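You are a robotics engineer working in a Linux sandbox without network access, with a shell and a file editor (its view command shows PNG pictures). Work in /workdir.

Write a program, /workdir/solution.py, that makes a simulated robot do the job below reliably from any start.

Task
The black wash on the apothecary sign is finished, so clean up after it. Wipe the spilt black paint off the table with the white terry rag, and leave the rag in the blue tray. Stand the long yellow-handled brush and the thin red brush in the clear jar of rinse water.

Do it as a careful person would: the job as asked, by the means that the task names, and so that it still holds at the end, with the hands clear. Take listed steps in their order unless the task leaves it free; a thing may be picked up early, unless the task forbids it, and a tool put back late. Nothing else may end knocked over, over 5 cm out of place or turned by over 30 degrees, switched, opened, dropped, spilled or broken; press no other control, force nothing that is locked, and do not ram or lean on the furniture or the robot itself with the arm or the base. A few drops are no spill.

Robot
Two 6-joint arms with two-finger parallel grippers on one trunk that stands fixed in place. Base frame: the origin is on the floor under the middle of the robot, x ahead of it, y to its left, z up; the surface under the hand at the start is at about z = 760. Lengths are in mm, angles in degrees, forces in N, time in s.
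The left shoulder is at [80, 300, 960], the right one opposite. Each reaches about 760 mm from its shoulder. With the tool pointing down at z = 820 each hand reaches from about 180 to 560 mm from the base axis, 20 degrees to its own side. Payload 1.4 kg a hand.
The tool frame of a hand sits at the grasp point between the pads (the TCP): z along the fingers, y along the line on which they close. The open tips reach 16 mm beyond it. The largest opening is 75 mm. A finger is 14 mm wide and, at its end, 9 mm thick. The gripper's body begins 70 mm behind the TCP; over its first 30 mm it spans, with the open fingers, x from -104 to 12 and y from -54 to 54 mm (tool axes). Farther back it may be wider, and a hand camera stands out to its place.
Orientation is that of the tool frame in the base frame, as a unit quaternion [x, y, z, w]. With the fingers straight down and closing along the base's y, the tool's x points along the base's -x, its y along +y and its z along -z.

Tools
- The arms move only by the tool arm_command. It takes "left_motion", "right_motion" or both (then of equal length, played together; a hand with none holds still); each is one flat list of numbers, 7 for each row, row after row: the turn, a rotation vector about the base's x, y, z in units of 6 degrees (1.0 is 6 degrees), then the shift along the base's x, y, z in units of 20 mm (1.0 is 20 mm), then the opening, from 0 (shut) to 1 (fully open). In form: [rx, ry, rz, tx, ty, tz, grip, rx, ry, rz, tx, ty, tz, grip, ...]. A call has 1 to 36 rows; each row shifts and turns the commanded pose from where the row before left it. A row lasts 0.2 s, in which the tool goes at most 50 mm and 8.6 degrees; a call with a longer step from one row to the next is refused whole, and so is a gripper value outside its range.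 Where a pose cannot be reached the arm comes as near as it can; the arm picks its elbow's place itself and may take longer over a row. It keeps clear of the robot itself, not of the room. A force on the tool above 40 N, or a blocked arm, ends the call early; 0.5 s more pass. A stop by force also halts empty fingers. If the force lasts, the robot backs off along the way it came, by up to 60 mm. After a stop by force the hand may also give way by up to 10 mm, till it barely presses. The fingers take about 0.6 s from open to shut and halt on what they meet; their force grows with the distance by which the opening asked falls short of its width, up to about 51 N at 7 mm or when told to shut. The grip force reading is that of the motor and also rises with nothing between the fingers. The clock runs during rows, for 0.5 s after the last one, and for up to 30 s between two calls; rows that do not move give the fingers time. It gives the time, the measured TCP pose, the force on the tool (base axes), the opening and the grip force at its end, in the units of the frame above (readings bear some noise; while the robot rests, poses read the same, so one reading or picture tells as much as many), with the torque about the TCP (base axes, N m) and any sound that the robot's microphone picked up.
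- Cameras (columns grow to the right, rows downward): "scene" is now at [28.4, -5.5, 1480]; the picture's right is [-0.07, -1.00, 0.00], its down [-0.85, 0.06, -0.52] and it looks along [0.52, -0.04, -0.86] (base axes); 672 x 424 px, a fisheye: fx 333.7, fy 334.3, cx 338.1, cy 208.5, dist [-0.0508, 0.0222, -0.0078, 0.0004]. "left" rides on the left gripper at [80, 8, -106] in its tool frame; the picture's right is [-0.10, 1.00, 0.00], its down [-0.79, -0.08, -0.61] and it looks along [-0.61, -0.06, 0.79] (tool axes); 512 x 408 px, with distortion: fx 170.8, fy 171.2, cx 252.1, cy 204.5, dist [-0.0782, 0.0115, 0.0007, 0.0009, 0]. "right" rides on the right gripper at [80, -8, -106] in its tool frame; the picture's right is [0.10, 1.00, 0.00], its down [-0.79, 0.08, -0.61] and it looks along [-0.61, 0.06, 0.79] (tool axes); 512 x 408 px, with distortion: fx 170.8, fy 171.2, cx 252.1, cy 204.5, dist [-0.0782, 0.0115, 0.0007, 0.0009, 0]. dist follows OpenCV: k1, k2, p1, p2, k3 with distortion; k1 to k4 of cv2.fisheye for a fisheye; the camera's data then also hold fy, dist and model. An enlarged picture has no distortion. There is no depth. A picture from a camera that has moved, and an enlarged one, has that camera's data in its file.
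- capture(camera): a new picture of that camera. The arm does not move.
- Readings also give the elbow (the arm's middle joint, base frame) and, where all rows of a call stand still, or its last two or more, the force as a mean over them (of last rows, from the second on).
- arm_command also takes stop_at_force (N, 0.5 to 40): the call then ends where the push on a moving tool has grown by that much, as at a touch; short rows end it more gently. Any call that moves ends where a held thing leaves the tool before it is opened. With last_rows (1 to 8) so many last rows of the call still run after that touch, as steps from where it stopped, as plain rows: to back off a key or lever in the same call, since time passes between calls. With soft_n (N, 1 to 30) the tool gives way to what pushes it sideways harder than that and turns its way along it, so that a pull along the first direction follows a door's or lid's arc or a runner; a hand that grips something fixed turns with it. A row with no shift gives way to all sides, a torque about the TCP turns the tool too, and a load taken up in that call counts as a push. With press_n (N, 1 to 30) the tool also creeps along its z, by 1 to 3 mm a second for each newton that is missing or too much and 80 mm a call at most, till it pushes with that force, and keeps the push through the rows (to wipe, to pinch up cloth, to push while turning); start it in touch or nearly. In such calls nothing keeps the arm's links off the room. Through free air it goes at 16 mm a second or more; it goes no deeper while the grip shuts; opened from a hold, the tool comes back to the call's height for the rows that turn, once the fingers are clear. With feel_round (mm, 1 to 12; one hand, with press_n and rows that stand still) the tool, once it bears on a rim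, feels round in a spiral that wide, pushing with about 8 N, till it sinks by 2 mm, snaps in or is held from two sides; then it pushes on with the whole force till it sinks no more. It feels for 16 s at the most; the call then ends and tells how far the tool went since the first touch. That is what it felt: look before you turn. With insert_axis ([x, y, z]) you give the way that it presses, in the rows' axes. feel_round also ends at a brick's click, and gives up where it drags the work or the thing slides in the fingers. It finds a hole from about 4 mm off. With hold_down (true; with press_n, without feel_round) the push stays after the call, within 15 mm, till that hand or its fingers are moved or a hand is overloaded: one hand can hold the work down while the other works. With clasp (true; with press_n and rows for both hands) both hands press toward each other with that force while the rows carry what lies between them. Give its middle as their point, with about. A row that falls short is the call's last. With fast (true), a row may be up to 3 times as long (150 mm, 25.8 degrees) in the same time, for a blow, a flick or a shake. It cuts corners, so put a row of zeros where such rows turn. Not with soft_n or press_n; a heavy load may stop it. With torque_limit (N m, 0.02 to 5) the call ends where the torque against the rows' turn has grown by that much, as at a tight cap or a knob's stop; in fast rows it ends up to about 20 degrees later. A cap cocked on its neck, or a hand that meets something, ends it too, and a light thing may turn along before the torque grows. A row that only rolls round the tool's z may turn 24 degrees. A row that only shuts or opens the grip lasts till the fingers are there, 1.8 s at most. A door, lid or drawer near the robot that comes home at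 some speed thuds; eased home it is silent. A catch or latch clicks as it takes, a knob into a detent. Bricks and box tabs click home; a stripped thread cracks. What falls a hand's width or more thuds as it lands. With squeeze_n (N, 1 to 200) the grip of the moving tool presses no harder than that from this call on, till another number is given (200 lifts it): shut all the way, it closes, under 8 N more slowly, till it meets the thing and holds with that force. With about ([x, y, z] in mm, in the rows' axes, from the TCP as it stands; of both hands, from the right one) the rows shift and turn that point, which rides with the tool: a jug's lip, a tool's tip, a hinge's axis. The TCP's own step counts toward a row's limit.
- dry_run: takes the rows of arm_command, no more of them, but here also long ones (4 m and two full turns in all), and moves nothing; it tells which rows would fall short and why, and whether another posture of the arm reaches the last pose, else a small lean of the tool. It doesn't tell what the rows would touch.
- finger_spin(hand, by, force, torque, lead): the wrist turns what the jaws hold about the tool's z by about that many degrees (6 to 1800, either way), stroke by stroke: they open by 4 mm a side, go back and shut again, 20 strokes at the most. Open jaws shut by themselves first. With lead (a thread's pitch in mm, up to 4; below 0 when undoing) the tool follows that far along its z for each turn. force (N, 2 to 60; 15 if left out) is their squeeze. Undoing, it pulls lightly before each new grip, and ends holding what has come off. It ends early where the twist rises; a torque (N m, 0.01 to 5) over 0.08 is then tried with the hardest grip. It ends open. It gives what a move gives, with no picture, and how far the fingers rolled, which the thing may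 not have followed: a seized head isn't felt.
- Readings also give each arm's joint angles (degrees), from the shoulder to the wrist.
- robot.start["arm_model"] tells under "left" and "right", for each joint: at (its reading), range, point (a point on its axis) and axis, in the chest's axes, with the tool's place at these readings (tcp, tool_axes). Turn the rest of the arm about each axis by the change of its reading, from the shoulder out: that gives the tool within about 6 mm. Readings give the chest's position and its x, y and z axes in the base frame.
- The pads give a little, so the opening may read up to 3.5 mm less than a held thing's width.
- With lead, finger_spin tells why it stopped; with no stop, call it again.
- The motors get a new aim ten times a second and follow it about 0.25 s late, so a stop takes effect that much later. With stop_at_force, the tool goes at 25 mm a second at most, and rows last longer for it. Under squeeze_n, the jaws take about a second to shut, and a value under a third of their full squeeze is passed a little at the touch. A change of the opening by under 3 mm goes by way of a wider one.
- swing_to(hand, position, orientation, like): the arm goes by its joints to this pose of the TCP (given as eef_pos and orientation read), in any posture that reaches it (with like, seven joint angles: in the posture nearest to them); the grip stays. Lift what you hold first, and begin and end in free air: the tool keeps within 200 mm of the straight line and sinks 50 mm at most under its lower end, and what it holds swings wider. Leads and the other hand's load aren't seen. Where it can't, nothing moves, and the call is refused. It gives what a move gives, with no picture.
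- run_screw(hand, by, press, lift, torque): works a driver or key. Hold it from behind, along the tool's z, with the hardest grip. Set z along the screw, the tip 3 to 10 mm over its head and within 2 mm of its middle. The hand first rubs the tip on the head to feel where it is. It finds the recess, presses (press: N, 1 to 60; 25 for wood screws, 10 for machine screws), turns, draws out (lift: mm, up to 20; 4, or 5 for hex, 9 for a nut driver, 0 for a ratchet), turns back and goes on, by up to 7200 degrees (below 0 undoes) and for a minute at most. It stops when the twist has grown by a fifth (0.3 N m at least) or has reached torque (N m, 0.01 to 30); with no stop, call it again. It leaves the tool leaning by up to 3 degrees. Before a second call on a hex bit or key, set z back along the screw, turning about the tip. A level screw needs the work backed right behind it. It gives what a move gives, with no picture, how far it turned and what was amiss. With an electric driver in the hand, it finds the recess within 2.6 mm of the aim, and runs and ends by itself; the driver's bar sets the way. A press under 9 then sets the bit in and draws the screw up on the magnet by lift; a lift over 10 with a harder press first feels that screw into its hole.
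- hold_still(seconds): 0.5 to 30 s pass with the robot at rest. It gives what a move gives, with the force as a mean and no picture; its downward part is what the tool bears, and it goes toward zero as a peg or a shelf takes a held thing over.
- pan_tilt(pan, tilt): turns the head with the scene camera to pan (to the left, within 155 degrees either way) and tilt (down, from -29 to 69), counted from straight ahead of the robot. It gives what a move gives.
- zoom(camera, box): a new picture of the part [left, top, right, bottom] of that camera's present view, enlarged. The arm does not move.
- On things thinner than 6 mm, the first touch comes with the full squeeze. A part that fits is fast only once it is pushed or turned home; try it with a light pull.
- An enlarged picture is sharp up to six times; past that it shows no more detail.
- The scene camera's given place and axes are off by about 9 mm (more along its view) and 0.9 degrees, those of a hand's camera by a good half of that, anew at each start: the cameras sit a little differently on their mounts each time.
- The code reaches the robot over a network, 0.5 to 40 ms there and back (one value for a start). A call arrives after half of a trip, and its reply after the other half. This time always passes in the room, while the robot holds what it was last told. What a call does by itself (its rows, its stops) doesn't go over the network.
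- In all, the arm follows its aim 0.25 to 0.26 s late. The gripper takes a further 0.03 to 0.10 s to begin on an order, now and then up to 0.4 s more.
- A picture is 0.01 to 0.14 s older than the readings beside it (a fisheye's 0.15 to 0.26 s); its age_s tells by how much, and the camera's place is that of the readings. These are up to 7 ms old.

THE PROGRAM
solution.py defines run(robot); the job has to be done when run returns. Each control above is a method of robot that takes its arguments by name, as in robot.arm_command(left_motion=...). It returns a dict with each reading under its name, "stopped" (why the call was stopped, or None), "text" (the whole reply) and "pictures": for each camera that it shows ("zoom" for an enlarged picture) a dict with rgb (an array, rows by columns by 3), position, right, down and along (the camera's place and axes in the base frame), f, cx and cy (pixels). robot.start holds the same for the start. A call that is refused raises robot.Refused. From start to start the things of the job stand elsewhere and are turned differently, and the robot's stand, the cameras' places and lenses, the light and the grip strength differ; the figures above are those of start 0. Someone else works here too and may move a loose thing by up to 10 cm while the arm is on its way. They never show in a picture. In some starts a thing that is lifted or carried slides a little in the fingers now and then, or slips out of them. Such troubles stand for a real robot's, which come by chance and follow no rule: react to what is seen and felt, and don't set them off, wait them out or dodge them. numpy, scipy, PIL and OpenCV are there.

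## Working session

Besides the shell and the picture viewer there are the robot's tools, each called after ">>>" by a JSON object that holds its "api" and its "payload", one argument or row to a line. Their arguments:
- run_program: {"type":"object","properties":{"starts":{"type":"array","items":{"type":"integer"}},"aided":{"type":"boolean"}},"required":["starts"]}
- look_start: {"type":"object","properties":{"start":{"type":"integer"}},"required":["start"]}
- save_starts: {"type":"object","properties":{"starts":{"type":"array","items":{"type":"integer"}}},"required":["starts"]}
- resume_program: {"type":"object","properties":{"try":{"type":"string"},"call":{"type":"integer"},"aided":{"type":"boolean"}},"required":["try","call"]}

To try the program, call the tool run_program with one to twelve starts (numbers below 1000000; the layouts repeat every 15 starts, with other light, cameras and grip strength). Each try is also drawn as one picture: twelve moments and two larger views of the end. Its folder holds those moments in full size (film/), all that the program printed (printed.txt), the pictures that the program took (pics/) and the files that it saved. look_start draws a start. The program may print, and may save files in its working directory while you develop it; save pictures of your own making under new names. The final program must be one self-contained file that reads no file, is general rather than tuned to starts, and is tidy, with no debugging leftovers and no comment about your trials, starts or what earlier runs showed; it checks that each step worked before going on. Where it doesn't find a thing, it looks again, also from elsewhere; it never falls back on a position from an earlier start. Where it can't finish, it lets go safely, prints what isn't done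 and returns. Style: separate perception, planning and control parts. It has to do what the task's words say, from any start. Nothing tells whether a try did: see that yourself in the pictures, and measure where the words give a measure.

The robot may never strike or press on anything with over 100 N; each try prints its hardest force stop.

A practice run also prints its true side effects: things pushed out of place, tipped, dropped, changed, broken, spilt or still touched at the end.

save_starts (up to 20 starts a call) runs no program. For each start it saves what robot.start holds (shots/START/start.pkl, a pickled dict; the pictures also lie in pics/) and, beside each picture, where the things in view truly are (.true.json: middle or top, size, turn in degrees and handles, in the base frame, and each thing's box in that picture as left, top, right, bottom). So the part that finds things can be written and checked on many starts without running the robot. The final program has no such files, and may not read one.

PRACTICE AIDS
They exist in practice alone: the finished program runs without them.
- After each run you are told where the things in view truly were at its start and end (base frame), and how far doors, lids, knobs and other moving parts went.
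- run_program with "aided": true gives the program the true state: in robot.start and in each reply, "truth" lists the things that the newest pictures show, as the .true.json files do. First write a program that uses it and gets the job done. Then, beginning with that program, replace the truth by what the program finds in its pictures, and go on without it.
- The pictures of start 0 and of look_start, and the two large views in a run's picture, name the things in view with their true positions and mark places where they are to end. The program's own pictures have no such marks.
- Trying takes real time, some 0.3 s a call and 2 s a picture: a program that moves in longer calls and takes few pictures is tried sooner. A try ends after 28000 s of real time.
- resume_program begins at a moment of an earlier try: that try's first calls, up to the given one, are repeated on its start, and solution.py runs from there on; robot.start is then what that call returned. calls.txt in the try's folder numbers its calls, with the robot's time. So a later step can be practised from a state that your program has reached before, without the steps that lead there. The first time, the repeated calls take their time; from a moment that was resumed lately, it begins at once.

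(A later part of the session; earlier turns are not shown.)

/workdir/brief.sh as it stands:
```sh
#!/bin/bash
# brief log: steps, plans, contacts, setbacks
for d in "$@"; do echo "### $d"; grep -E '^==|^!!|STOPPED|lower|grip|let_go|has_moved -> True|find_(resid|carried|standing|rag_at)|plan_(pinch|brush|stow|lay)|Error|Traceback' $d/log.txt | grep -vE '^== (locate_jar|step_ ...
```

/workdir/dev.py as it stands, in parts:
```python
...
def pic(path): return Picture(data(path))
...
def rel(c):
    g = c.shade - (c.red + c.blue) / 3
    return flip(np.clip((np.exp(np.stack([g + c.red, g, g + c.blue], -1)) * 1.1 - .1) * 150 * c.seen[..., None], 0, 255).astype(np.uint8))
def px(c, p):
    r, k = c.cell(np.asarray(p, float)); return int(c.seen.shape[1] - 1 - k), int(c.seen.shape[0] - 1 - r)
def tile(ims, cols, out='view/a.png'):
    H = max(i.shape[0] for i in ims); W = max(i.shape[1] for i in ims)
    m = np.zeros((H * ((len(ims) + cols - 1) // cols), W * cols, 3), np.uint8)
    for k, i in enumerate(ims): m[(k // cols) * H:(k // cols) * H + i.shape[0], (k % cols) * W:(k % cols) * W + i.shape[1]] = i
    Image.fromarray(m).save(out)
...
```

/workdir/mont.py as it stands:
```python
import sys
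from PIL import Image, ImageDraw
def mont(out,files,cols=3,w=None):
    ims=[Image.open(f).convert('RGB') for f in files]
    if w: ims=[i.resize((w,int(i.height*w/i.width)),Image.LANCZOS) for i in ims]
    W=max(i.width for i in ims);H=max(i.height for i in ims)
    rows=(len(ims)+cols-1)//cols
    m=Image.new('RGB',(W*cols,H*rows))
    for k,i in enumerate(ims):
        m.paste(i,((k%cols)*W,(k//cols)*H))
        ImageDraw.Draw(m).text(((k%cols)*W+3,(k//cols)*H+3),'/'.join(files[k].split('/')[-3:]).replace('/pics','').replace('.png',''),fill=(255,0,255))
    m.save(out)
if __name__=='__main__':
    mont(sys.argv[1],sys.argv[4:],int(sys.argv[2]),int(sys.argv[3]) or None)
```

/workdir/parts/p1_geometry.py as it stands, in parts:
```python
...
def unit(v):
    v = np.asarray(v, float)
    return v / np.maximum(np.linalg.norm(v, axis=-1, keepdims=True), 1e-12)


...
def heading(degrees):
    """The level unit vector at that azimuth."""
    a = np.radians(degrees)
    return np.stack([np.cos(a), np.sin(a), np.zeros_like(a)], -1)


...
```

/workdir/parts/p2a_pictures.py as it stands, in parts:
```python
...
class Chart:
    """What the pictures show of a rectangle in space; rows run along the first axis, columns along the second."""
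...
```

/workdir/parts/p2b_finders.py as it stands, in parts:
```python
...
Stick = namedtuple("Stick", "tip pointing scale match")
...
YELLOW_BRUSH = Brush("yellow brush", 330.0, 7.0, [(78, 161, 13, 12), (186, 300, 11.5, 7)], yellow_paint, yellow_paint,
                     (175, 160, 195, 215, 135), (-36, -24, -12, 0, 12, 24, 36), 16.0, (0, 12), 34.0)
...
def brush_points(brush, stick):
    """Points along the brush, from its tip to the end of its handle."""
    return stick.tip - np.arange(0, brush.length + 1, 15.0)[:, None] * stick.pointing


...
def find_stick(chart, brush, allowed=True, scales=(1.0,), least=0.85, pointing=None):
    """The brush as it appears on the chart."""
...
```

```bash
cd /workdir && ./brief.sh runs/021_start33 runs/021_start46 runs/021_start47 | grep -v "lower at" | cut -c1-150 | head -150
```

```text
### runs/021_start33
== work
== recover
== look_into_jar . [yellow brush, red brush]
== survey
== look_into_jar . [yellow brush, red brush]
== wipe
== take_rag
 plan_pinch -> Move(left cost 0.01 p [381.9 509.3 782. ] q [33.7 41.8 93.5 40.7 0.5 -7.8])
 #25 t=33 left grip at [383.8 511.1 780.1] tipz 764.1 lag [ 3.1 2.6 17.1] [ 0.6 -0.8 0.1] w 9.3
 find_residue -> None
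== stow_rag
 plan_stow -> Move(left cost 1.25 p [312.9 119.3 808. ] q [-28.7 23.6 117.5 38.5 0.9 -64.1])
== aligned_with_tray left Move(left cost 1.25 p [312.9 119.3 808. ] q [-28.7 23.6 117.5 38.5 0.9 -64.1])
 #79 t=122 left let_go at [332.7 128. 808. ] tipz 792.0 lag [ 0.1 -1.2 4. ] [-0.4 -0.3 -0.6] w 47.8
== survey
== look_into_jar . [yellow brush, red brush]
 find_rag_at_tray -> Patch([344.3 141.7 760. ] az 14 n 2699)
== stow_rag
== take_rag
 plan_pinch -> Move(left cost 1.86 p [330.9 137.6 781.8] q [-42.8 23.1 128.9 26.1 7.8 103.3])
 plan_pinch -> Move(right cost 2.13 p [327.3 135.2 780.6] q [ 59.8 52.1 75.9 30.2 -10.2 23.8])
== aligned_with_tray left Move(left cost 1.86 p [330.9 137.6 781.8] q [-42.8 23.1 128.9 26.1 7.8 103.3])
 #99 t=152 left grip at [353.9 149.8 777.2] tipz 761.5 lag [15.3 -1.4 21.4] [ 1.1 -4.9 -0.2] w 11.0
 plan_stow -> Move(left cost 0.44 p [323.3 126.8 807.8] q [-22.9 29. 111.4 43.8 -6.8 -58.2])
 has_moved -> True
!! setback in stow_rag the tray has moved
== recover
== look_into_jar . [yellow brush, red brush]
== survey
== look_into_jar . [yellow brush, red brush]
== stow_rag
 plan_stow -> Move(left cost 1.26 p [321.7 105.2 808. ] q [-45.3 21.8 120.8 37. 2. 98.8])
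== aligned_with_tray left Move(left cost 1.26 p [321.7 105.2 808. ] q [-45.3 21.8 120.8 37. 2. 98.8])
 #125 t=188 left let_go at [333.3 114.9 808.1] tipz 792.1 lag [-0.5 -3.4 4.1] [-0.7 -0.1 0.5] w 48.4
== survey
== look_into_jar . [yellow brush, red brush]
 find_rag_at_tray -> Patch([325.2 112.1 760. ] az 15 n 2483)
 plan_brush yellow brush -> [Move(left cost 3.57 p [627.4 170.3 772.8] q [ -8.3 65.8 53.7 36.6 -28.9 61.1]), Move(left cost 1.82 p [400.4 279.6 772.9]
== take_brush yellow brush Move(left cost 3.57 p [627.4 170.3 772.8] q [ -8.3 65.8 53.7 36.6 -28.9 61.1])
== calibrate [628.2 170.5 767. ] [30.3 -3.9 0. ]
 #141 t=216 left grip at [655.3 165.8 776.1] tipz 763.3 lag [-2.9 1.1 7.6] [-0.2 -0.1 0. ] w 8.1
== lay_down left Move(left cost 1.82 p [400.4 279.6 772.9] q [ 4.5 21.9 136.1 -3.2 -26.6 43.5])
 #152 t=230 left let_go at [409.3 281.1 774.3] tipz 761.6 lag [7.7 0.3 5.4] [ 0.3 -2.1 -0.1] w 34.4
== survey
== look_into_jar . [yellow brush, red brush]
 find_standing_brush yellow brush -> None
 find_rag_at_tray -> Patch([349.4 109. 760. ] az 15 n 2466)
 plan_brush yellow brush -> [Move(left cost 0.00 p [416.7 256.4 776. ] q [-11. 39.8 99.5 40.7 0. 35.4]), None]
== take_brush yellow brush Move(left cost 0.00 p [416.7 256.4 776. ] q [-11. 39.8 99.5 40.7 0. 35.4])
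== calibrate [416.7 256.4 767. ] [-3.9 11.3 0. ]
 #169 t=256 left grip at [409.6 265.5 775.3] tipz 759.3 lag [-3.2 -4.1 8.3] [-0.7 0.2 -0.1] w 8.8
== stand_brush left
 find_carried_brush yellow brush -> Stick(tip [190.6 7.9 13.3] dir [99.8 5.6 -1.3] az 3 scale 1.0 match 0.98)
 find_carried_brush yellow brush -> Stick(tip [190.6 11.1 15.9] dir [99.7 7.3 -1.2] az 4 scale 1.0 match 1.00)
 #187 t=280 left let_go at [571.2 42.6 957.1] tipz 955.7 lag [-3.1 -2.6 6. ] [ 0.2 -0.5 -0.4] w 33.4
== survey
== look_into_jar . [yellow brush, red brush]
 find_standing_brush yellow brush -> Stick(tip [527. 71. 765.] dir [-41.4 39.4 -82. ] az 136 scale 1.0 match 0.96)
 find_rag_at_tray -> Patch([349.4 109. 760. ] az 15 n 2469)
 plan_brush red brush -> [Move(left cost 0.00 p [273.7 462.2 776. ] q [ 39.7 25.8 123.9 30.3 0. -15.3]), None]
== take_brush red brush Move(left cost 0.00 p [273.7 462.2 776. ] q [ 39.7 25.8 123.9 30.3 0. -15.3])
== calibrate [273.7 462.2 763. ] [-0.1 14.9 0. ]
 #204 t=305 left let_go at [273.5 478.1 777.3] tipz 761.3 lag [-0.1 1.1 3.3] [ 0.4 -0.5 -0.4] w 34.0
 #204 t=305 left grip at [273.5 478.1 777.3] tipz 761.3 lag [-0.1 1.1 3.3] [ 0.4 -0.5 -0.4] w 34.0
!! setback in take_brush the fingers missed the red brush
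!! setback in put_in_jar the fingers missed the red brush
== recover
== look_into_jar . [yellow brush, red brush]
 find_standing_brush yellow brush -> Stick(tip [527. 71. 765.] dir [-41.4 39.4 -82. ] az 136 scale 1.0 match 0.96)
== survey
== look_into_jar . [yellow brush, red brush]
 find_standing_brush yellow brush -> Stick(tip [527. 71. 765.] dir [-41.4 39.4 -82. ] az 136 scale 1.0 match 0.96)
 find_rag_at_tray -> Patch([349.5 109. 760. ] az 15 n 2473)
 plan_brush red brush -> [Move(left cost 0.00 p [341.1 478. 776. ] q [ 35.3 36.1 106.2 37.7 0. -22.8]), None]
== take_brush red brush Move(left cost 0.00 p [341.1 478. 776. ] q [ 35.3 36.1 106.2 37.7 0. -22.8])
== calibrate [341.1 478. 763. ] [ 0.3 14.3 0. ]
 #224 t=328 left grip at [339.4 494.2 776.7] tipz 760.7 lag [-2.7 0. 2.7] [ 0.4 0.3 -0.4] w 3.4
== stand_brush left
 find_carried_brush red brush -> Stick(tip [151. -1.2 15.2] dir [100. 0.6 -1.5] az 0 scale 1.0 match 0.98)
 find_carried_brush red brush -> Stick(tip [151.4 -0.5 16.9] dir [100. 1.5 -2. ] az 1 scale 1.0 match 0.98)
 #240 t=349 left let_go at [565.8 46.9 923.2] tipz 921.9 lag [-1.5 -2.3 4.8] [-0.1 -0.8 -0.1] w 22.4
== survey
== look_into_jar . [yellow brush, red brush]
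 find_standing_brush yellow brush -> Stick(tip [527. 71. 765.] dir [-41.4 39.4 -82. ] az 136 scale 1.0 match 0.95)
 find_standing_brush red brush -> Stick(tip [575. 29. 765.] dir [ -5.7 20.6 -97.7] az 105 scale 1.0 match 0.99)
 find_rag_at_tray -> Patch([349.4 109. 760. ] az 15 n 2463)
### runs/021_start46
== work
== recover
== survey
== look_into_jar . [yellow brush, red brush]
== wipe
== take_rag
 plan_pinch -> Move(left cost 0.36 p [659.4 131. 778.9] q [-17.2 71.9 41.4 31.5 8.3 -11.6])
 #24 t=40 left grip at [667. 129.4 785.5] tipz 772.9 lag [ 9.7 -3.5 18.6] [-0.4 -2.5 0.1] w 8.4
 find_residue -> None
== stow_rag
 plan_stow -> Move(left cost 1.30 p [340.1 -47.2 807.9] q [-58.5 43.6 85.3 50.1 4.9 100.7])
== aligned_with_tray left Move(left cost 1.30 p [340.1 -47.2 807.9] q [-58.5 43.6 85.3 50.1 4.9 100.7])
 #78 t=129 left let_go at [350.2 -47.3 808.8] tipz 792.9 lag [ 2.3 -1.7 4.9] [-0.6 -0.4 0.1] w 47.9
== survey
== look_into_jar . [yellow brush, red brush]
 find_rag_at_tray -> Patch([372.3 -21.9 760. ] az -31 n 3450)
 plan_brush yellow brush -> [Move(right cost 2.50 p [ 575.6 -347.3 775.6] q [-13.9 65.8 52.9 62.1 12.6 104.4]), None]
== take_brush yellow brush Move(right cost 2.50 p [ 575.6 -347.3 775.6] q [-13.9 65.8 52.9 62.1 12.6 104.4])
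== calibrate [ 575.1 -347. 767. ] [-10.7 5.4 0. ]
 #95 t=155 right grip at [ 569.6 -342.4 775.6] tipz 760.0 lag [ 7.9 -3.1 10.2] [-0.3 -1.7 -0.3] w 6.7
== stand_brush right
 #97 STOPPED stopped in row 17 (right hand): the held thing left the tool; the commanded pose is now the measured one
!! setback in hold_over_jar the yellow brush slipped out of the right hand
!! setback in stand_brush the yellow brush slipped out of the right hand
!! setback in put_in_jar the yellow brush slipped out of the right hand
== recover
== look_into_jar . [yellow brush, red brush]
 find_standing_brush yellow brush -> None
== survey
== look_into_jar . [yellow brush, red brush]
 find_standing_brush yellow brush -> None
 find_rag_at_tray -> Patch([363.5 -17.8 760. ] az -31 n 3444)
 plan_brush yellow brush -> [Move(right cost 2.26 p [ 615.1 -388.4 775.4] q [-15. 69.3 45.2 50.8 6.1 68.1]), None]
== take_brush yellow brush Move(right cost 2.26 p [ 615.1 -388.4 775.4] q [-15. 69.3 45.2 50.8 6.1 68.1])
== calibrate [ 617.5 -388.1 767. ] [ -4.3 -38.4 0. ]
 #116 t=188 right grip at [ 608.6 -426.6 777.3] tipz 761.9 lag [1.2 2.6 8.6] [0.4 0.2 0.1] w 7.0
== stand_brush right
 find_carried_brush yellow brush -> Stick(tip [214.7 7.1 14.4] dir [100. 0.4 3.1] az 0 scale 1.0 match 0.95)
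 find_carried_brush yellow brush -> Stick(tip [216.3 7.5 14.8] dir [99.9 0.5 3.4] az 0 scale 1.0 match 0.95)
 #131 t=209 right let_go at [ 457.8 -325.7 982.9] tipz 981.0 lag [ 2.8 -1.1 1.6] [-0. -0.4 -0.4] w 34.0
== survey
== look_into_jar . [yellow brush, red brush]
 find_standing_brush yellow brush -> Stick(tip [ 396. -312. 765.] dir [-55.1 3.8 -83.4] az 176 scale 1.0 match 0.92)
 find_rag_at_tray -> Patch([363.6 -17.7 760. ] az -31 n 3442)
 plan_brush red brush -> [Move(left cost 0.00 p [403.8 137.2 776. ] q [-26. 45.3 89.3 45.4 0. 5.8]), None]
== take_brush red brush Move(left cost 0.00 p [403.8 137.2 776. ] q [-26. 45.3 89.3 45.4 0. 5.8])
== calibrate [403.8 137.2 763. ] [-5.5 5.7 0. ]
 #147 t=236 left grip at [399.4 143.2 776.6] tipz 760.6 lag [4.9 2.4 2.6] [ 0.6 -0.3 -0.7] w 3.3
== stand_brush left
 find_carried_brush red brush -> Stick(tip [141.2 0. 8.3] dir [100. -1.1 -2.2] az -1 scale 1.0 match 0.98)
 find_carried_brush red brush -> Stick(tip [141. -2.4 6.2] dir [99.9 -2.8 -3.2] az -2 scale 1.0 match 0.98)
 #163 t=257 left let_go at [ 447.8 -301. 916.4] tipz 916.7 lag [1.6 1.5 2. ] [ 1.1 -0.3 0.3] w 22.3
== survey
== look_into_jar . [yellow brush, red brush]
 find_standing_brush yellow brush -> Stick(tip [ 396. -311. 765.] dir [-55.1 3.8 -83.4] az 176 scale 1.0 match 0.92)
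 find_standing_brush red brush -> Stick(tip [ 480. -323. 765.] dir [ 14.2 -34.2 -92.9] az -67 scale 1.0 match 0.99)
 find_rag_at_tray -> Patch([363.6 -17.8 760. ] az -31 n 3433)
### runs/021_start47
== work
== recover
== look_into_jar . [yellow brush, red brush]
== survey
```

```bash
cd /workdir && grep -n -E "truth sorting|find_tray|truth terry|== (take_rag|stow_rag)|lower at|grip at|let_go" runs/021_start33/log.txt | sed -n 1,200p | cut -c1-200 | grep -v "truth terry" | head -40; echo; awk '/slipped/,0' runs/021_start46/log.txt | grep -E "truth flat|find_lying_brush yellow|find_brush_below|calibrate|grip at|lower at|travel at" | cut -c1-260 | head -14; grep -B12 "STOPPED" runs/021_start46/log.txt | cut -c1-220
```

```text
5:     truth sorting tray {'centre': [330.0, 125.0, 772.0], 'yaw': 125.0, 'tilt': 0, 'foot_top_z': [760.0, 785.0]}
31:    find_tray -> [[312.3 118.8 760. ], [ 0.6 -0.8  0. ]]
38:== take_rag
53:  #24 t=30 left lower at [381.4 509.3 780.1] tipz 764.1 lag [ 0.7  0.8 17.1] [ 0.3 -0.7  0.1] w 66.0 F [-2.2, -0.9, 7.4]
55:  #25 t=33 left grip at [383.8 511.1 780.1] tipz 764.1 lag [ 3.1  2.6 17.1] [ 0.6 -0.8  0.1] w 9.3 F [-0.7, 0.3, 8.2]
74:  #36 t=46 left lower at [368.6 309.4 785.9] tipz 769.9 lag [ 6.7 -1.8 18.9] [-0.3 -1.8  1.9] w 8.9 F [-0.7, -1.1, 11.5]
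140:== stow_rag
151:    find_tray_below -> [[331.  128.8 760. ], [ 0.6 -0.8  0. ]]
163:  #78 t=120 left lower at [332.1 128.6 808.3] tipz 792.3 lag [-0.5 -0.6  4.3] [-0.2 -0.4 -1.8] w 8.9 F [1.4, 0.4, 2.2]
165:  #79 t=122 left let_go at [332.7 128.  808. ] tipz 792.0 lag [ 0.1 -1.2  4. ] [-0.4 -0.3 -0.6] w 47.8 F [-0.7, -0.2, 1.3]
179:    find_tray -> [[312.3 118.9 760. ], [ 0.6 -0.8  0. ]]
183:== stow_rag
184:== take_rag
194:    find_tray_below -> [[323.3 128.5 760. ], [ 0.6 -0.8  0. ]]
205:     truth sorting tray {'centre': [332.0, 126.0, 772.0], 'yaw': 125.0, 'tilt': 0, 'foot_top_z': [760.0, 785.0]}
207:     truth sorting tray {'centre': [333.0, 127.0, 772.0], 'yaw': 125.0, 'tilt': 0, 'foot_top_z': [760.0, 785.0]}
208:  #98 t=149 left lower at [347.1 145.9 777.6] tipz 761.8 lag [ 8.5 -5.3 21.8] [-0.3 -2.9 -0.2] w 65.6 F [-3.4, -0.2, 14.1]
210:     truth sorting tray {'centre': [348.0, 117.0, 772.0], 'yaw': 125.0, 'tilt': 0, 'foot_top_z': [760.0, 785.0]}
211:  #99 t=152 left grip at [353.9 149.8 777.2] tipz 761.5 lag [15.3 -1.4 21.4] [ 1.1 -4.9 -0.2] w 11.0 F [-2.8, 1.9, 12.1]
246:    find_tray -> [[329.5 110.8 760. ], [ 0.6 -0.8  0. ]]
249:== stow_rag
260:    find_tray_below -> [[340.4 121.4 760. ], [ 0.6 -0.8  0. ]]
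272:  #124 t=186 left lower at [332.9 115.9 808.7] tipz 792.7 lag [-0.9 -2.4  4.7] [-0.9 -0.2  2.5] w 10.4 F [-2.1, 0.1, 1.6]
274:  #125 t=188 left let_go at [333.3 114.9 808.1] tipz 792.1 lag [-0.5 -3.4  4.1] [-0.7 -0.1  0.5] w 48.4 F [-0.9, 0.1, 2.3]
288:    find_tray -> [[329.5 110.9 760. ], [ 0.6 -0.8  0. ]]
304:  #139 t=213 left lower at [657.4 167.2 778.4] tipz 765.5 lag [-0.8  2.5 13.6] [ 0.2 -0.1  0.1] w 34.4 F [-3.5, 1.9, 2.9]
306:  #141 t=216 left grip at [655.3 165.8 776.1] tipz 763.3 lag [-2.9  1.1  7.6] [-0.2 -0.1  0. ] w 8.1 F [-9.9, 1.0, 1.9]
323:  #150 t=228 left lower at [406.3 279.  773.1] tipz 760.3 lag [ 4.7 -1.8 10.2] [-0.2 -1.3 -0.4] w 8.1 F [-2.4, 0.0, 6.1]
325:  #152 t=230 left let_go at [409.3 281.1 774.3] tipz 761.6 lag [7.7 0.3 5.4] [ 0.3 -2.1 -0.1] w 34.4 F [1.0, -0.8, -0.3]
339:    find_tray -> [[353.8 107.7 760. ], [ 0.6 -0.8  0. ]]
355:  #167 t=253 left lower at [413.7 267.2 775.4] tipz 759.4 lag [ 0.9 -2.4 14.4] [ 0.  -0.9 -0.3] w 34.5 F [-2.1, -0.7, 7.2]
357:  #169 t=256 left grip at [409.6 265.5 775.3] tipz 759.3 lag [-3.2 -4.1  8.3] [-0.7  0.2 -0.1] w 8.8 F [-2.9, -0.5, 4.4]
393:  #186 t=279 left lower at [571.2  42.6 957.4] tipz 956.0 lag [-3.1 -2.6  6.3] [ 0.1 -0.7 -0.4] w 8.7 F [-4.7, 0.6, 1.9]
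395:  #187 t=280 left let_go at [571.2  42.6 957.1] tipz 955.7 lag [-3.1 -2.6  6. ] [ 0.2 -0.5 -0.4] w 33.4 F [-2.4, 0.3, 0.7]
409:    find_tray -> [[353.8 107.8 760. ], [ 0.6 -0.8  0. ]]
426:  #201 t=301 left lower at [274.6 478.2 776.9] tipz 760.9 lag [1.  1.2 8.9] [ 0.3 -0.8 -0.4] w 33.4 F [-0.7, -1.2, 7.3]
427:  #204 t=305 left let_go at [273.5 478.1 777.3] tipz 761.3 lag [-0.1  1.1  3.3] [ 0.4 -0.5 -0.4] w 34.0 F [-1.3, -0.7, 0.9]
428:  #204 t=305 left grip at [273.5 478.1 777.3] tipz 761.3 lag [-0.1  1.1  3.3] [ 0.4 -0.5 -0.4] w 34.0 F [-1.3, -0.7, 0.9]
454:    find_tray -> [[354.  107.8 760. ], [ 0.6 -0.8  0. ]]
470:  #222 t=326 left lower at [342.3 492.7 776.7] tipz 760.7 lag [ 0.2 -1.5  8.7] [ 0.  -0.3 -0.4] w 34.0 F [0.4, -0.4, 5.1]

  #102 t=169 right travel at [  91.5 -606.2  945. ] tipz 929.1 lag [ 4.8 -0.9 -3.5] [ 0.4 -0.3 -0.3] w 0.2 F [0.5, -2.5, 1.1]
    find_lying_brush yellow brush -> Stick(tip [ 594.1 -214.7  767. ] dir [-13.4  99.1   0. ] az 98 scale 1.0 match 0.96)
  #107 t=181 right travel at [ 600.6 -389.9  832.4] tipz 817.0 lag [0.6 0.5 4.2] [-0.5 -0.1  0. ] w 33.8 F [-10.4, 2.4, -0.5]
    find_brush_below yellow brush Stick(tip [ 594.1 -214.7  767. ] dir [-13.4  99.1   0. ] az 98 scale 1.0 match 0.96) -> Stick(tip [ 621.9 -252.1  767. ] dir [ 5.  99.9  0. ] az 87 scale 1.0 match 0.97)
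== calibrate [ 617.5 -388.1  767. ] [ -4.3 -38.4   0. ]
  #114 t=186 right lower at [ 612.4 -426.6  780.8] tipz 765.4 lag [ 5.   2.6 13.4] [ 0.5 -0.2  0.1] w 33.8 F [5.3, -1.8, 5.0]
     truth flat paint brush {'centre': [617.0, -376.0, 766.0], 'yaw': 86.0, 'tilt': 178, 'foot_top_z': [758.0, 773.0]}
  #116 t=188 right grip at [ 608.6 -426.6  777.3] tipz 761.9 lag [1.2 2.6 8.6] [0.4 0.2 0.1] w 7.0 F [6.2, -1.1, 2.7]
     truth flat paint brush {'centre': [605.0, -373.0, 827.0], 'yaw': 86.0, 'tilt': 178, 'foot_top_z': [818.0, 835.0]}
     truth flat paint brush {'centre': [457.0, -309.0, 1060.0], 'yaw': 156.0, 'tilt': 97, 'foot_top_z': [896.0, 1225.0]}
  #118 t=196 right travel at [ 457.8 -321.3 1111.6] tipz 1109.9 lag [ 2.7 -0.3 -2.6] [ 0.5  1.1 -0.6] w 7.0 F [3.8, -1.0, 1.8]
     truth flat paint brush {'centre': [456.0, -309.0, 1060.0], 'yaw': 155.0, 'tilt': 97, 'foot_top_z': [896.0, 1224.0]}
     truth flat paint brush {'centre': [463.0, -314.0, 1099.0], 'yaw': 164.0, 'tilt': 97, 'foot_top_z': [935.0, 1263.0]}
     truth flat paint brush {'centre': [461.0, -314.0, 1037.0], 'yaw': 164.0, 'tilt': 97, 'foot_top_z': [873.0, 1202.0]}
    find_brush_below yellow brush Stick(tip [ 676.9 -155.5  767. ] dir [46.9 88.3  0. ] az 62 scale 1.0 match 0.98) -> Stick(tip [ 654.9 -144.6  767. ] dir [41.8 90.9  0. ] az 65 scale 1.0 match 0.99)
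== calibrate [ 575.1 -347.   767. ] [-10.7   5.4   0. ]
  #88 t=149 right glide at [ 566.7 -345.1  798.9] tipz 783.3 lag [ 1.8 -3.2  3.3] [-0.3 -0.5 -0.5] w 33.5 F [1.6, -0.4, 1.7]
  #93 t=152 right lower at [ 566.6 -341.8  775.8] tipz 760.2 lag [ 4.9 -2.5 15.2] [-0.2 -0.9 -0.2] w 33.4 F [3.1, -2.2, 5.1]
     truth flat paint brush {'centre': [594.0, -299.0, 768.0], 'yaw': 64.0, 'tilt': 29, 'foot_top_z': [754.0, 781.0]}
  #95 t=155 right grip at [ 569.6 -342.4  775.6] tipz 760.0 lag [ 7.9 -3.1 10.2] [-0.3 -1.7 -0.3] w 6.7 F [0.9, -0.8, 2.5]
     truth flat paint brush {'centre': [585.0, -303.0, 830.0], 'yaw': 64.0, 'tilt': 26, 'foot_top_z': [818.0, 841.0]}
  #96 t=158 right glide at [ 560.9 -350.4  839.1] tipz 823.5 lag [ -2.6   3.4 -10.2] [ 0.5  0.9 -0.2] w 6.7 F [8.3, -1.5, -2.3]
== stand_brush right
== hold_over_jar right
    plan_stand yellow brush Stick(tip [210.3  -0.   53.5] dir [97.8  0.  20.8] az 0 scale 1.0 match 0.98) -> Move(right cost 0.32 p [ 452.7 -320.3  984.6] q [-21.9  -1.7 130.9  -7.   55.4 -21.4])
    plan_route -> array(3, 6)
  #97 STOPPED stopped in row 17 (right hand): the held thing left the tool; the commanded pose is now the measured one
```

```bash
cd /workdir && ls runs/021_start46/pics | tr '\n' ' '; grep -n -E "capture|zoom" runs/021_start46/log.txt | sed -n 20,40p; ls runs/021_start33/pics | tr '\n' ' '; sed -n 168,212p runs/021_start33/log.txt | cut -c1-200
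```

```text
000_left.json 000_left.png 000_right.json 000_right.png 000_scene.json 000_scene.png 006_scene.json 006_scene.png 007_zoom.json 007_zoom.png 008_zoom.json 008_zoom.png 009_zoom.json 009_zoom.png 013_scene.json 013_scene.png 014_zoom.json 014_zoom.png 015_zoom.json 015_zoom.png 016_zoom.json 016_zoom.png 019_scene.json 019_scene.png 033_scene.json 033_scene.png 081_zoom.json 081_zoom.png 084_scene.json 084_scene.png 085_left.json 085_left.png 100_scene.json 100_scene.png 101_zoom.json 101_zoom.png 102_zoom.json 102_zoom.png 103_zoom.json 103_zoom.png 106_scene.json 106_scene.png 107_right.json 107_right.png 119_scene.json 119_scene.png 120_zoom.json 120_zoom.png 121_zoom.json 121_zoom.png 122_zoom.json 122_zoom.png 124_scene.json 124_scene.png 125_zoom.json 125_zoom.png 126_zoom.json 126_zoom.png 127_zoom.json 127_zoom.png 130_scene.json 130_scene.png 131_right.json 131_right.png 142_zoom.json 142_zoom.png 143_scene.json 143_scene.png 146_scene.json 146_scene.png 147_zoom.json 147_zoom.png 158_scene.json 158_scene.png 159_zoom.json 159_zoom.png 160_zoom.json 160_zoom.png 161_zoom.json 161_zoom.png 164_scene.json 164_scene.png 165_left.json 165_left.png 176_zoom.json 176_zoom.png 177_scene.json 177_scene.png 181_scene.json 181_scene.png 182_zoom.json 182_zoom.png 194_scene.json 194_scene.png 195_zoom.json 195_zoom.png 196_zoom.json 196_zoom.png 197_zoom.json 197_zoom.png 214:  #98 capture {'camera': 'scene'}
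215:  #99 zoom {'camera': 'scene', 'box': [104, 89, 368, 352]}
216:  #100 zoom {'camera': 'scene', 'box': [311, 89, 574, 352]}
219:  #101 zoom {'camera': 'scene', 'box': [412, 150, 520, 259]}
226:  #103 capture {'camera': 'scene'}
227:  #104 zoom {'camera': 'scene', 'box': [104, 89, 368, 352]}
228:  #105 zoom {'camera': 'scene', 'box': [311, 89, 574, 352]}
231:  #106 zoom {'camera': 'scene', 'box': [412, 150, 520, 259]}
244:  #108 capture {'camera': 'scene'}
247:  #109 capture {'camera': 'right'}
263:  #119 zoom {'camera': 'scene', 'box': [375, 11, 613, 249]}
266:  #120 capture {'camera': 'scene'}
273:  #123 capture {'camera': 'scene'}
276:  #124 zoom {'camera': 'scene', 'box': [385, 40, 593, 249]}
292:  #134 capture {'camera': 'scene'}
293:  #135 zoom {'camera': 'scene', 'box': [104, 89, 368, 352]}
294:  #136 zoom {'camera': 'scene', 'box': [311, 89, 574, 352]}
297:  #137 zoom {'camera': 'scene', 'box': [411, 151, 519, 260]}
310:  #139 capture {'camera': 'scene'}
313:  #140 capture {'camera': 'left'}
329:  #150 zoom {'camera': 'scene', 'box': [395, 77, 566, 249]}
000_left.json 000_left.png 000_right.json 000_right.png 000_scene.json 000_scene.png 006_scene.json 006_scene.png 007_zoom.json 007_zoom.png 008_zoom.json 008_zoom.png 009_zoom.json 009_zoom.png 013_scene.json 013_scene.png 014_zoom.json 014_zoom.png 015_zoom.json 015_zoom.png 016_zoom.json 016_zoom.png 019_scene.json 019_scene.png 033_scene.json 033_scene.png 082_zoom.json 082_zoom.png 084_scene.json 084_scene.png 085_left.json 085_left.png 100_scene.json 100_scene.png 101_zoom.json 101_zoom.png 102_zoom.json 102_zoom.png 103_zoom.json 103_zoom.png 106_scene.json 106_scene.png 107_left.json 107_left.png 123_scene.json 123_scene.png 125_scene.json 125_scene.png 126_zoom.json 126_zoom.png 127_zoom.json 127_zoom.png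 128_zoom.json 128_zoom.png 130_scene.json 130_scene.png 131_zoom.json 131_zoom.png 132_zoom.json 132_zoom.png 133_zoom.json 133_zoom.png 136_scene.json 136_scene.png 137_left.json 137_left.png 151_scene.json 151_scene.png 152_zoom.json 152_zoom.png 153_zoom.json 153_zoom.png 154_zoom.json 154_zoom.png 157_scene.json 157_scene.png 158_left.json 158_left.png 169_scene.json 169_scene.png 181_scene.json 181_scene.png 182_zoom.json 182_zoom.png 183_zoom.json 183_zoom.png 184_zoom.json 184_zoom.png 186_scene.json 186_scene.png 187_left.json 187_left.png 199_zoom.json 199_zoom.png 200_scene.json 200_scene.png 204_scene.json 204_scene.png 205_zoom.json 205_zoom.png 218_scene.json 218_scene.png 219_zoom.json 219_zoom.png 220_zoom.json 220_zoom.png 221_zoom.json 221_zoom.png 223_scene.json 223_scene.png 224_left.json 224_left.png 234_scene.json 234_scene.png 235_zoom.json 235_zoom.png 236_zoom.json 236_zoom.png 237_zoom.json 237_zoom.png 239_scene.json 239_scene.png 240_zoom.json 240_zoom.png 241_zoom.json 241_zoom.png 242_zoom.json 242_zoom.png 244_scene.json 244_scene.png 245_left.json 245_left.png 255_zoom.json 255_zoom.png 256_scene.json 256_scene.png 259_scene.json 259_scene.png 260_zoom.json 260_zoom.png 271_scene.json 271_scene.png 272_zoom.json 272_zoom.png 273_zoom.json 273_zoom.png 274_zoom.json 274_zoom.png == survey
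    plan_route -> array(2, 6)
  #81 t=129 left travel at [ 86.6 603.3 944.7] tipz 928.8 lag [-0.1 -2.  -3.8] [-0.7  0.2  0.3] w 47.8 F [0.6, -0.5, -1.9]
  #82 capture {'camera': 'scene'}
  #83 zoom {'camera': 'scene', 'box': [102, 92, 366, 355]}
  #84 zoom {'camera': 'scene', 'box': [309, 92, 573, 355]}
== locate_jar [., .]
    jar_guesses -> [[534.  39. 760.], [ 819. -555.  760.], [648. 303. 760.]]
  #85 zoom {'camera': 'scene', 'box': [266, 119, 378, 231]}
    fit_jar -> [533.  38. 760.]
== look_into_jar . [yellow brush, red brush]
    find_tray -> [[312.3 118.9 760. ], [ 0.6 -0.8  0. ]]
    find_rag_at_tray -> Patch([344.3 141.7 760. ] az 14 n 2699)
    find_lying_brush yellow brush -> Stick(tip [582.3 320.2 767. ] dir [-29.3  95.6  -0. ] az 107 scale 0.96 match 0.98)
    find_lying_brush red brush -> Stick(tip [166.4 346.9 763. ] dir [-57.4 -81.9  -0. ] az -125 scale 0.98 match 1.00)
== stow_rag
== take_rag
    plan_pinch -> Move(left cost 1.86 p [330.9 137.6 781.8] q [-42.8  23.1 128.9  26.1   7.8 103.3])
    plan_pinch -> Move(right cost 2.13 p [327.3 135.2 780.6] q [ 59.8  52.1  75.9  30.2 -10.2  23.8])
    plan_route -> array(2, 6)
  #86 t=141 left travel at [316.4 128.7 892. ] tipz 876.1 lag [-1.8 -0.3  1.2] [-0.2  0.4  0.2] w 65.7 F [1.5, -1.2, 0.3]
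  #87 capture {'camera': 'scene'}
    has_moved -> False
    has_moved -> False
== aligned_with_tray left Move(left cost 1.86 p [330.9 137.6 781.8] q [-42.8  23.1 128.9  26.1   7.8 103.3])
  #88 capture {'camera': 'left'}
    find_tray_below -> [[323.3 128.5 760. ], [ 0.6 -0.8  0. ]]
  #89 t=142 left glide at [326.6 137.1 892.1] tipz 876.2 lag [-2.6 -1.4  1.3] [-0.2  0.2  0.1] w 65.7 F [-1.3, -0.9, 0.7]
     truth terry rag {'centre': [351.0, 140.0, 791.0], 'corners': [[345.0, 196.0, 766.0], [303.0, 137.0, 810.0], [316.0, 108.0, 795.0], [405.0, 113.0, 766.0]], 'top_z': 818.0}
  #90 t=143 left glide at [341.4 146.2 816. ] tipz 800.2 lag [-0.5 -0.9  4.2] [-0.4 -0.3 -0.1] w 65.7 F [-0.4, -1.0, 2.3]
     truth terry rag {'centre': [350.0, 140.0, 790.0], 'corners': [[370.0, 185.0, 805.0], [339.0, 197.0, 769.0], [313.0, 110.0, 796.0], [405.0, 113.0, 765.0]], 'top_z': 817.0}
     truth terry rag {'centre': [351.0, 139.0, 788.0], 'corners': [[344.0, 196.0, 767.0], [305.0, 134.0, 810.0], [317.0, 107.0, 789.0], [405.0, 113.0, 765.0]], 'top_z': 817.0}
     truth terry rag {'centre': [352.0, 138.0, 787.0], 'corners': [[372.0, 182.0, 804.0], [338.0, 197.0, 772.0], [318.0, 105.0, 794.0], [405.0, 113.0, 765.0]], 'top_z': 816.0}
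     truth terry rag {'centre': [352.0, 137.0, 785.0], 'corners': [[344.0, 196.0, 770.0], [309.0, 132.0, 766.0], [321.0, 101.0, 793.0], [405.0, 114.0, 765.0]], 'top_z': 816.0}
     truth terry rag {'centre': [354.0, 137.0, 785.0], 'corners': [[343.0, 195.0, 772.0], [309.0, 132.0, 767.0], [326.0, 98.0, 794.0], [405.0, 114.0, 765.0]], 'top_z': 816.0}
     truth terry rag {'centre': [354.0, 136.0, 785.0], 'corners': [[344.0, 195.0, 773.0], [309.0, 132.0, 767.0], [327.0, 97.0, 793.0], [405.0, 114.0, 765.0]], 'top_z': 816.0}
     truth terry rag {'centre': [355.0, 136.0, 784.0], 'corners': [[345.0, 195.0, 773.0], [310.0, 132.0, 767.0], [327.0, 98.0, 793.0], [405.0, 114.0, 765.0]], 'top_z': 816.0}
     truth sorting tray {'centre': [332.0, 126.0, 772.0], 'yaw': 125.0, 'tilt': 0, 'foot_top_z': [760.0, 785.0]}
     truth terry rag {'centre': [357.0, 137.0, 784.0], 'corners': [[347.0, 196.0, 772.0], [311.0, 133.0, 767.0], [329.0, 99.0, 793.0], [407.0, 115.0, 765.0]], 'top_z': 816.0}
     truth sorting tray {'centre': [333.0, 127.0, 772.0], 'yaw': 125.0, 'tilt': 0, 'foot_top_z': [760.0, 785.0]}
  #98 t=149 left lower at [347.1 145.9 777.6] tipz 761.8 lag [ 8.5 -5.3 21.8] [-0.3 -2.9 -0.2] w 65.6 F [-3.4, -0.2, 14.1]
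     truth terry rag {'centre': [358.0, 148.0, 787.0], 'corners': [[380.0, 184.0, 806.0], [346.0, 185.0, 770.0], [323.0, 122.0, 797.0], [398.0, 137.0, 765.0]], 'top_z': 824.0}
     truth sorting tray {'centre': [348.0, 117.0, 772.0], 'yaw': 125.0, 'tilt': 0, 'foot_top_z': [760.0, 785.0]}
  #99 t=152 left grip at [353.9 149.8 777.2] tipz 761.5 lag [15.3 -1.4 21.4] [ 1.1 -4.9 -0.2] w 11.0 F [-2.8, 1.9, 12.1]
     truth terry rag {'centre': [330.0, 141.0, 892.0], 'corners': [[363.0, 171.0, 854.0], [318.0, 175.0, 877.0], [295.0, 112.0, 900.0], [366.0, 129.0, 874.0]], 'top_z': 932.0}
```

```bash
cd /workdir && python mont.py view/a.png 2 620 runs/021_start33/pics/101_zoom.png runs/021_start33/pics/107_left.png runs/021_start46/pics/126_zoom.png runs/021_start46/pics/131_right.png
```

```text
(no output)
```

View /workdir/view/a.png

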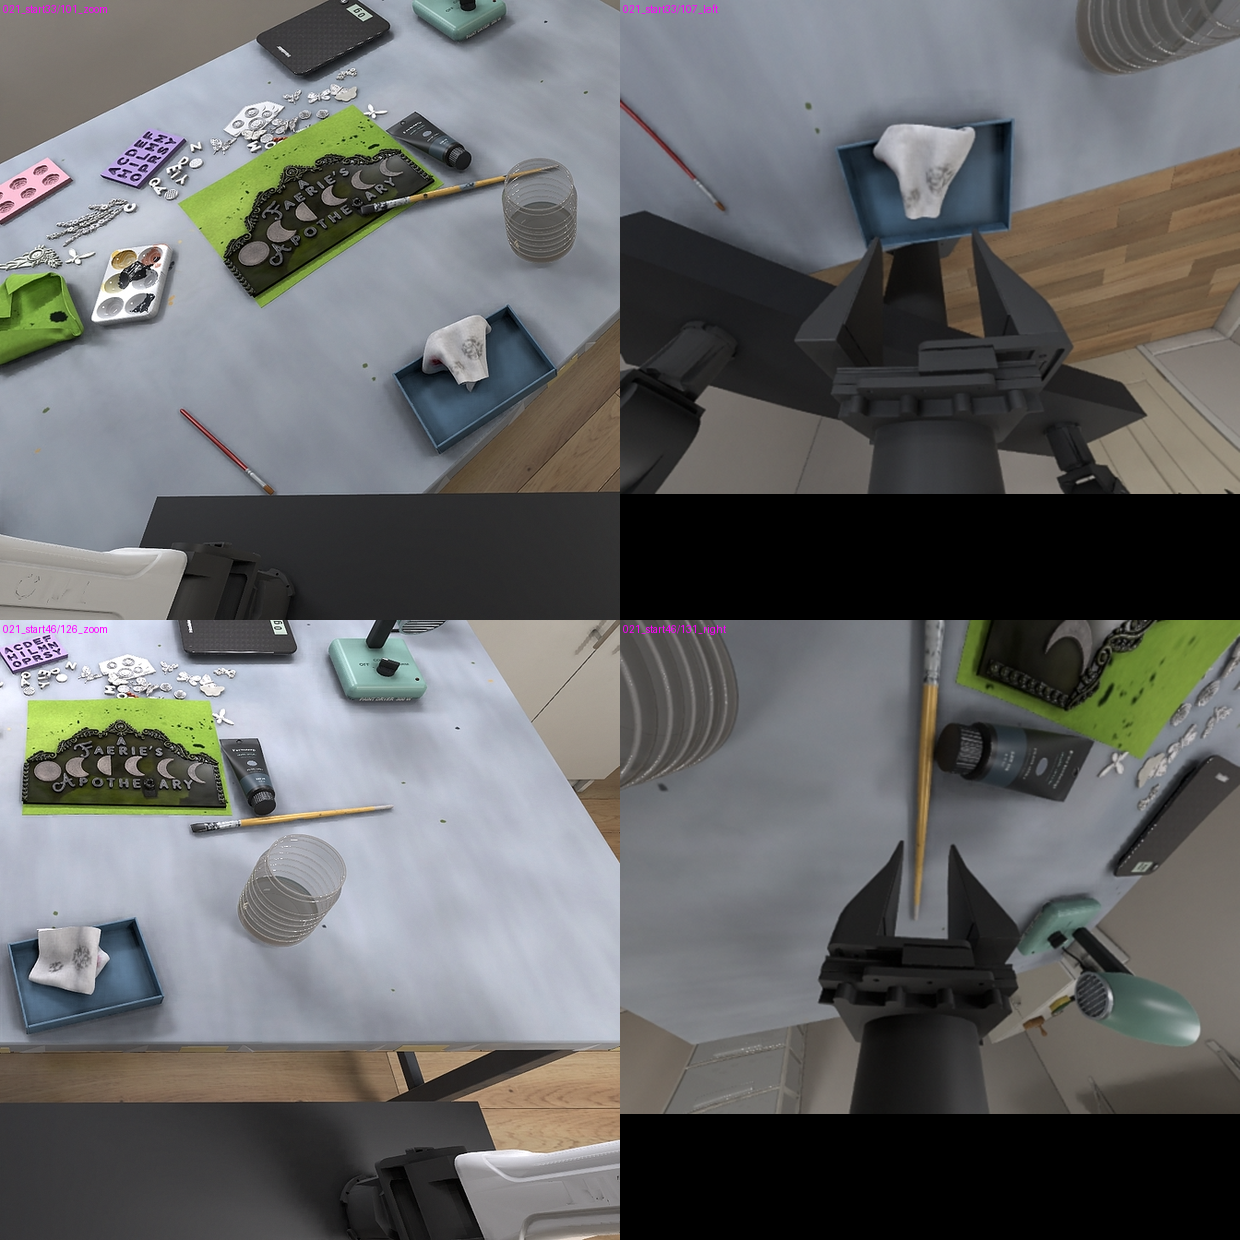

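```bash
cd /workdir && cat > t44.py <<'EOF'
from dev import *
P=pic('runs/021_start46/pics/131_right.png')
print(P.eye,P.axes)
exp=Stick(np.array([594.1,-214.7,767]),unit([-13.4,99.1,0]),1,1)
place=np.array([617.5,-388.1,767])
chart=Chart([P],place,200,1.0)
near=chart.near(brush_points(YELLOW_BRUSH,exp)[2:],45)
c2=Chart([P],place,130,1.0)
s=find_stick(c2,YELLOW_BRUSH,c2.near(brush_points(YELLOW_BRUSH,exp)[2:],45),np.arange(0.9,1.11,0.02),0.9,exp.pointing); print(s)
im=rel(chart)
for t in (0,78,161,186,300,330): cv2.circle(im,px(chart,s.tip-s.scale*t*s.pointing+[12,0,0]),2,(255,0,0),-1)
tt=np.array([617,-376,767])+165*heading(86.)
for t in (0,78,161,186,300,330): cv2.circle(im,px(chart,tt-t*heading(86.)+[-12,0,0]),2,(0,255,0),-1)
Z=pic('runs/021_start46/pics/126_zoom.png'); cz=Chart([Z],place,200,1.0); im2=rel(cz)
for t in (0,78,161,186,300,330): cv2.circle(im2,px(cz,exp.tip-t*exp.pointing+[12,0,0]),2,(255,0,0),-1)
S=pic('runs/021_start46/pics/130_scene.png'); im3=rel(Chart([S],place,200,1.0))
tile([im,im2,im3],3)
EOF
python t44.py; sed -n 205,258p runs/021_start46/log.txt | cut -c1-170
```

```text
[ 553.  -315.8  931.9] [[ 0.9  0.2  0.3]
 [ 0.  -0.8  0.6]
 [ 0.4 -0.6 -0.7]]
Stick(tip=array([ 588. , -222.1,  767. ]), pointing=array([-0.2,  1. ,  0. ]), scale=np.float64(0.9400000000000001), match=np.float64(0.9400258866951983))
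  #97 STOPPED stopped in row 17 (right hand): the held thing left the tool; the commanded pose is now the measured one
     text: heard: thud
     text: stopped in row 17 (right hand): the held thing left the tool; the commanded pose is now the measured one
     truth flat paint brush {'centre': [615.0, -376.0, 765.0], 'yaw': 98.0, 'tilt': 180, 'foot_top_z': [759.0, 771.0]}
  #97 t=162 right travel at [ 509.2 -309.5 1082.2] tipz 1069.7 lag [0. 0. 0.] [0. 0. 0.] w 0.2 F [-4.5, 1.3, -3.9]
!! setback in hold_over_jar the yellow brush slipped out of the right hand
!! setback in stand_brush the yellow brush slipped out of the right hand
!! setback in put_in_jar the yellow brush slipped out of the right hand
== recover
  #98 capture {'camera': 'scene'}
  #99 zoom {'camera': 'scene', 'box': [104, 89, 368, 352]}
  #100 zoom {'camera': 'scene', 'box': [311, 89, 574, 352]}
== locate_jar [., .]
    jar_guesses -> [[ 438. -312.  760.], [ 702. -216.  760.]]
  #101 zoom {'camera': 'scene', 'box': [412, 150, 520, 259]}
    fit_jar -> [ 438. -312.  760.]
== look_into_jar . [yellow brush, red brush]
    find_standing_brush yellow brush -> None
== survey
    plan_route -> array(2, 6)
  #102 t=169 right travel at [  91.5 -606.2  945. ] tipz 929.1 lag [ 4.8 -0.9 -3.5] [ 0.4 -0.3 -0.3] w 0.2 F [0.5, -2.5, 1.1]
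  #103 capture {'camera': 'scene'}
  #104 zoom {'camera': 'scene', 'box': [104, 89, 368, 352]}
  #105 zoom {'camera': 'scene', 'box': [311, 89, 574, 352]}
== locate_jar [., .]
    jar_guesses -> [[ 438. -312.  760.], [ 702. -216.  760.]]
  #106 zoom {'camera': 'scene', 'box': [412, 150, 520, 259]}
    fit_jar -> [ 438. -312.  760.]
== look_into_jar . [yellow brush, red brush]
    find_standing_brush yellow brush -> None
    find_tray -> [[345.1 -37.7 760. ], [ 0.2 -1.   0. ]]
    find_rag_at_tray -> Patch([363.5 -17.8 760. ] az -31 n 3444)
    find_lying_brush yellow brush -> Stick(tip [ 594.1 -214.7  767. ] dir [-13.4  99.1   0. ] az 98 scale 1.0 match 0.96)
    find_lying_brush red brush -> Stick(tip [280.4 213.5 763. ] dir [-85.   52.6  -0. ] az 148 scale 1.02 match 0.99)
== put_in_jar yellow brush
    plan_brush yellow brush Stick(tip [ 594.1 -214.7  767. ] dir [-13.4  99.1   0. ] az 98 scale 1.0 match 0.96) -> [Move(right cost 2.26 p [ 615.1 -388.4  775.4] q [-15.
== take_brush yellow brush Move(right cost 2.26 p [ 615.1 -388.4  775.4] q [-15.   69.3  45.2  50.8   6.1  68.1])
    plan_route -> array(2, 6)
  #107 t=181 right travel at [ 600.6 -389.9  832.4] tipz 817.0 lag [0.6 0.5 4.2] [-0.5 -0.1  0. ] w 33.8 F [-10.4, 2.4, -0.5]
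  #108 capture {'camera': 'scene'}
    has_moved -> False
    has_moved -> False
  #109 capture {'camera': 'right'}
    find_brush_below yellow brush Stick(tip [ 594.1 -214.7  767. ] dir [-13.4  99.1   0. ] az 98 scale 1.0 match 0.96) -> Stick(tip [ 621.9 -252.1  767. ] dir [ 5.  99.9 
== calibrate [ 617.5 -388.1  767. ] [ -4.3 -38.4   0. ]
  #110 t=183 right glide at [ 613.7 -424.8  802.5] tipz 787.1 lag [3.  2.  7.1] [ 0.3 -0.4  0.4] w 33.8 F [-10.3, 4.2, 0.5]
  #114 t=186 right lower at [ 612.4 -426.6  780.8] tipz 765.4 lag [ 5.   2.6 13.4] [ 0.5 -0.2  0.1] w 33.8 F [5.3, -1.8, 5.0]
     truth flat paint brush {'centre': [617.0, -376.0, 766.0], 'yaw': 86.0, 'tilt': 178, 'foot_top_z': [758.0, 773.0]}
  #116 t=188 right grip at [ 608.6 -426.6  777.3] tipz 761.9 lag [1.2 2.6 8.6] [0.4 0.2 0.1] w 7.0 F [6.2, -1.1, 2.7]
     truth flat paint brush {'centre': [605.0, -373.0, 827.0], 'yaw': 86.0, 'tilt': 178, 'foot_top_z': [818.0, 835.0]}
  #117 t=190 right glide at [ 597.  -424.5  839.5] tipz 824.1 lag [ 1.4  1.5 -8.7] [ 0.3  0.9 -0.2] w 7.0 F [8.3, -2.9, -1.1]
== stand_brush right
== hold_over_jar right
    plan_stand yellow brush Stick(tip [175.   -0.    8.7] dir [100.   0.   0.] az 0 scale 1.0 match 0.96) -> Move(right cost 0.47 p [ 447.5 -319.8  943.2] q [-24.6   9.5 
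```

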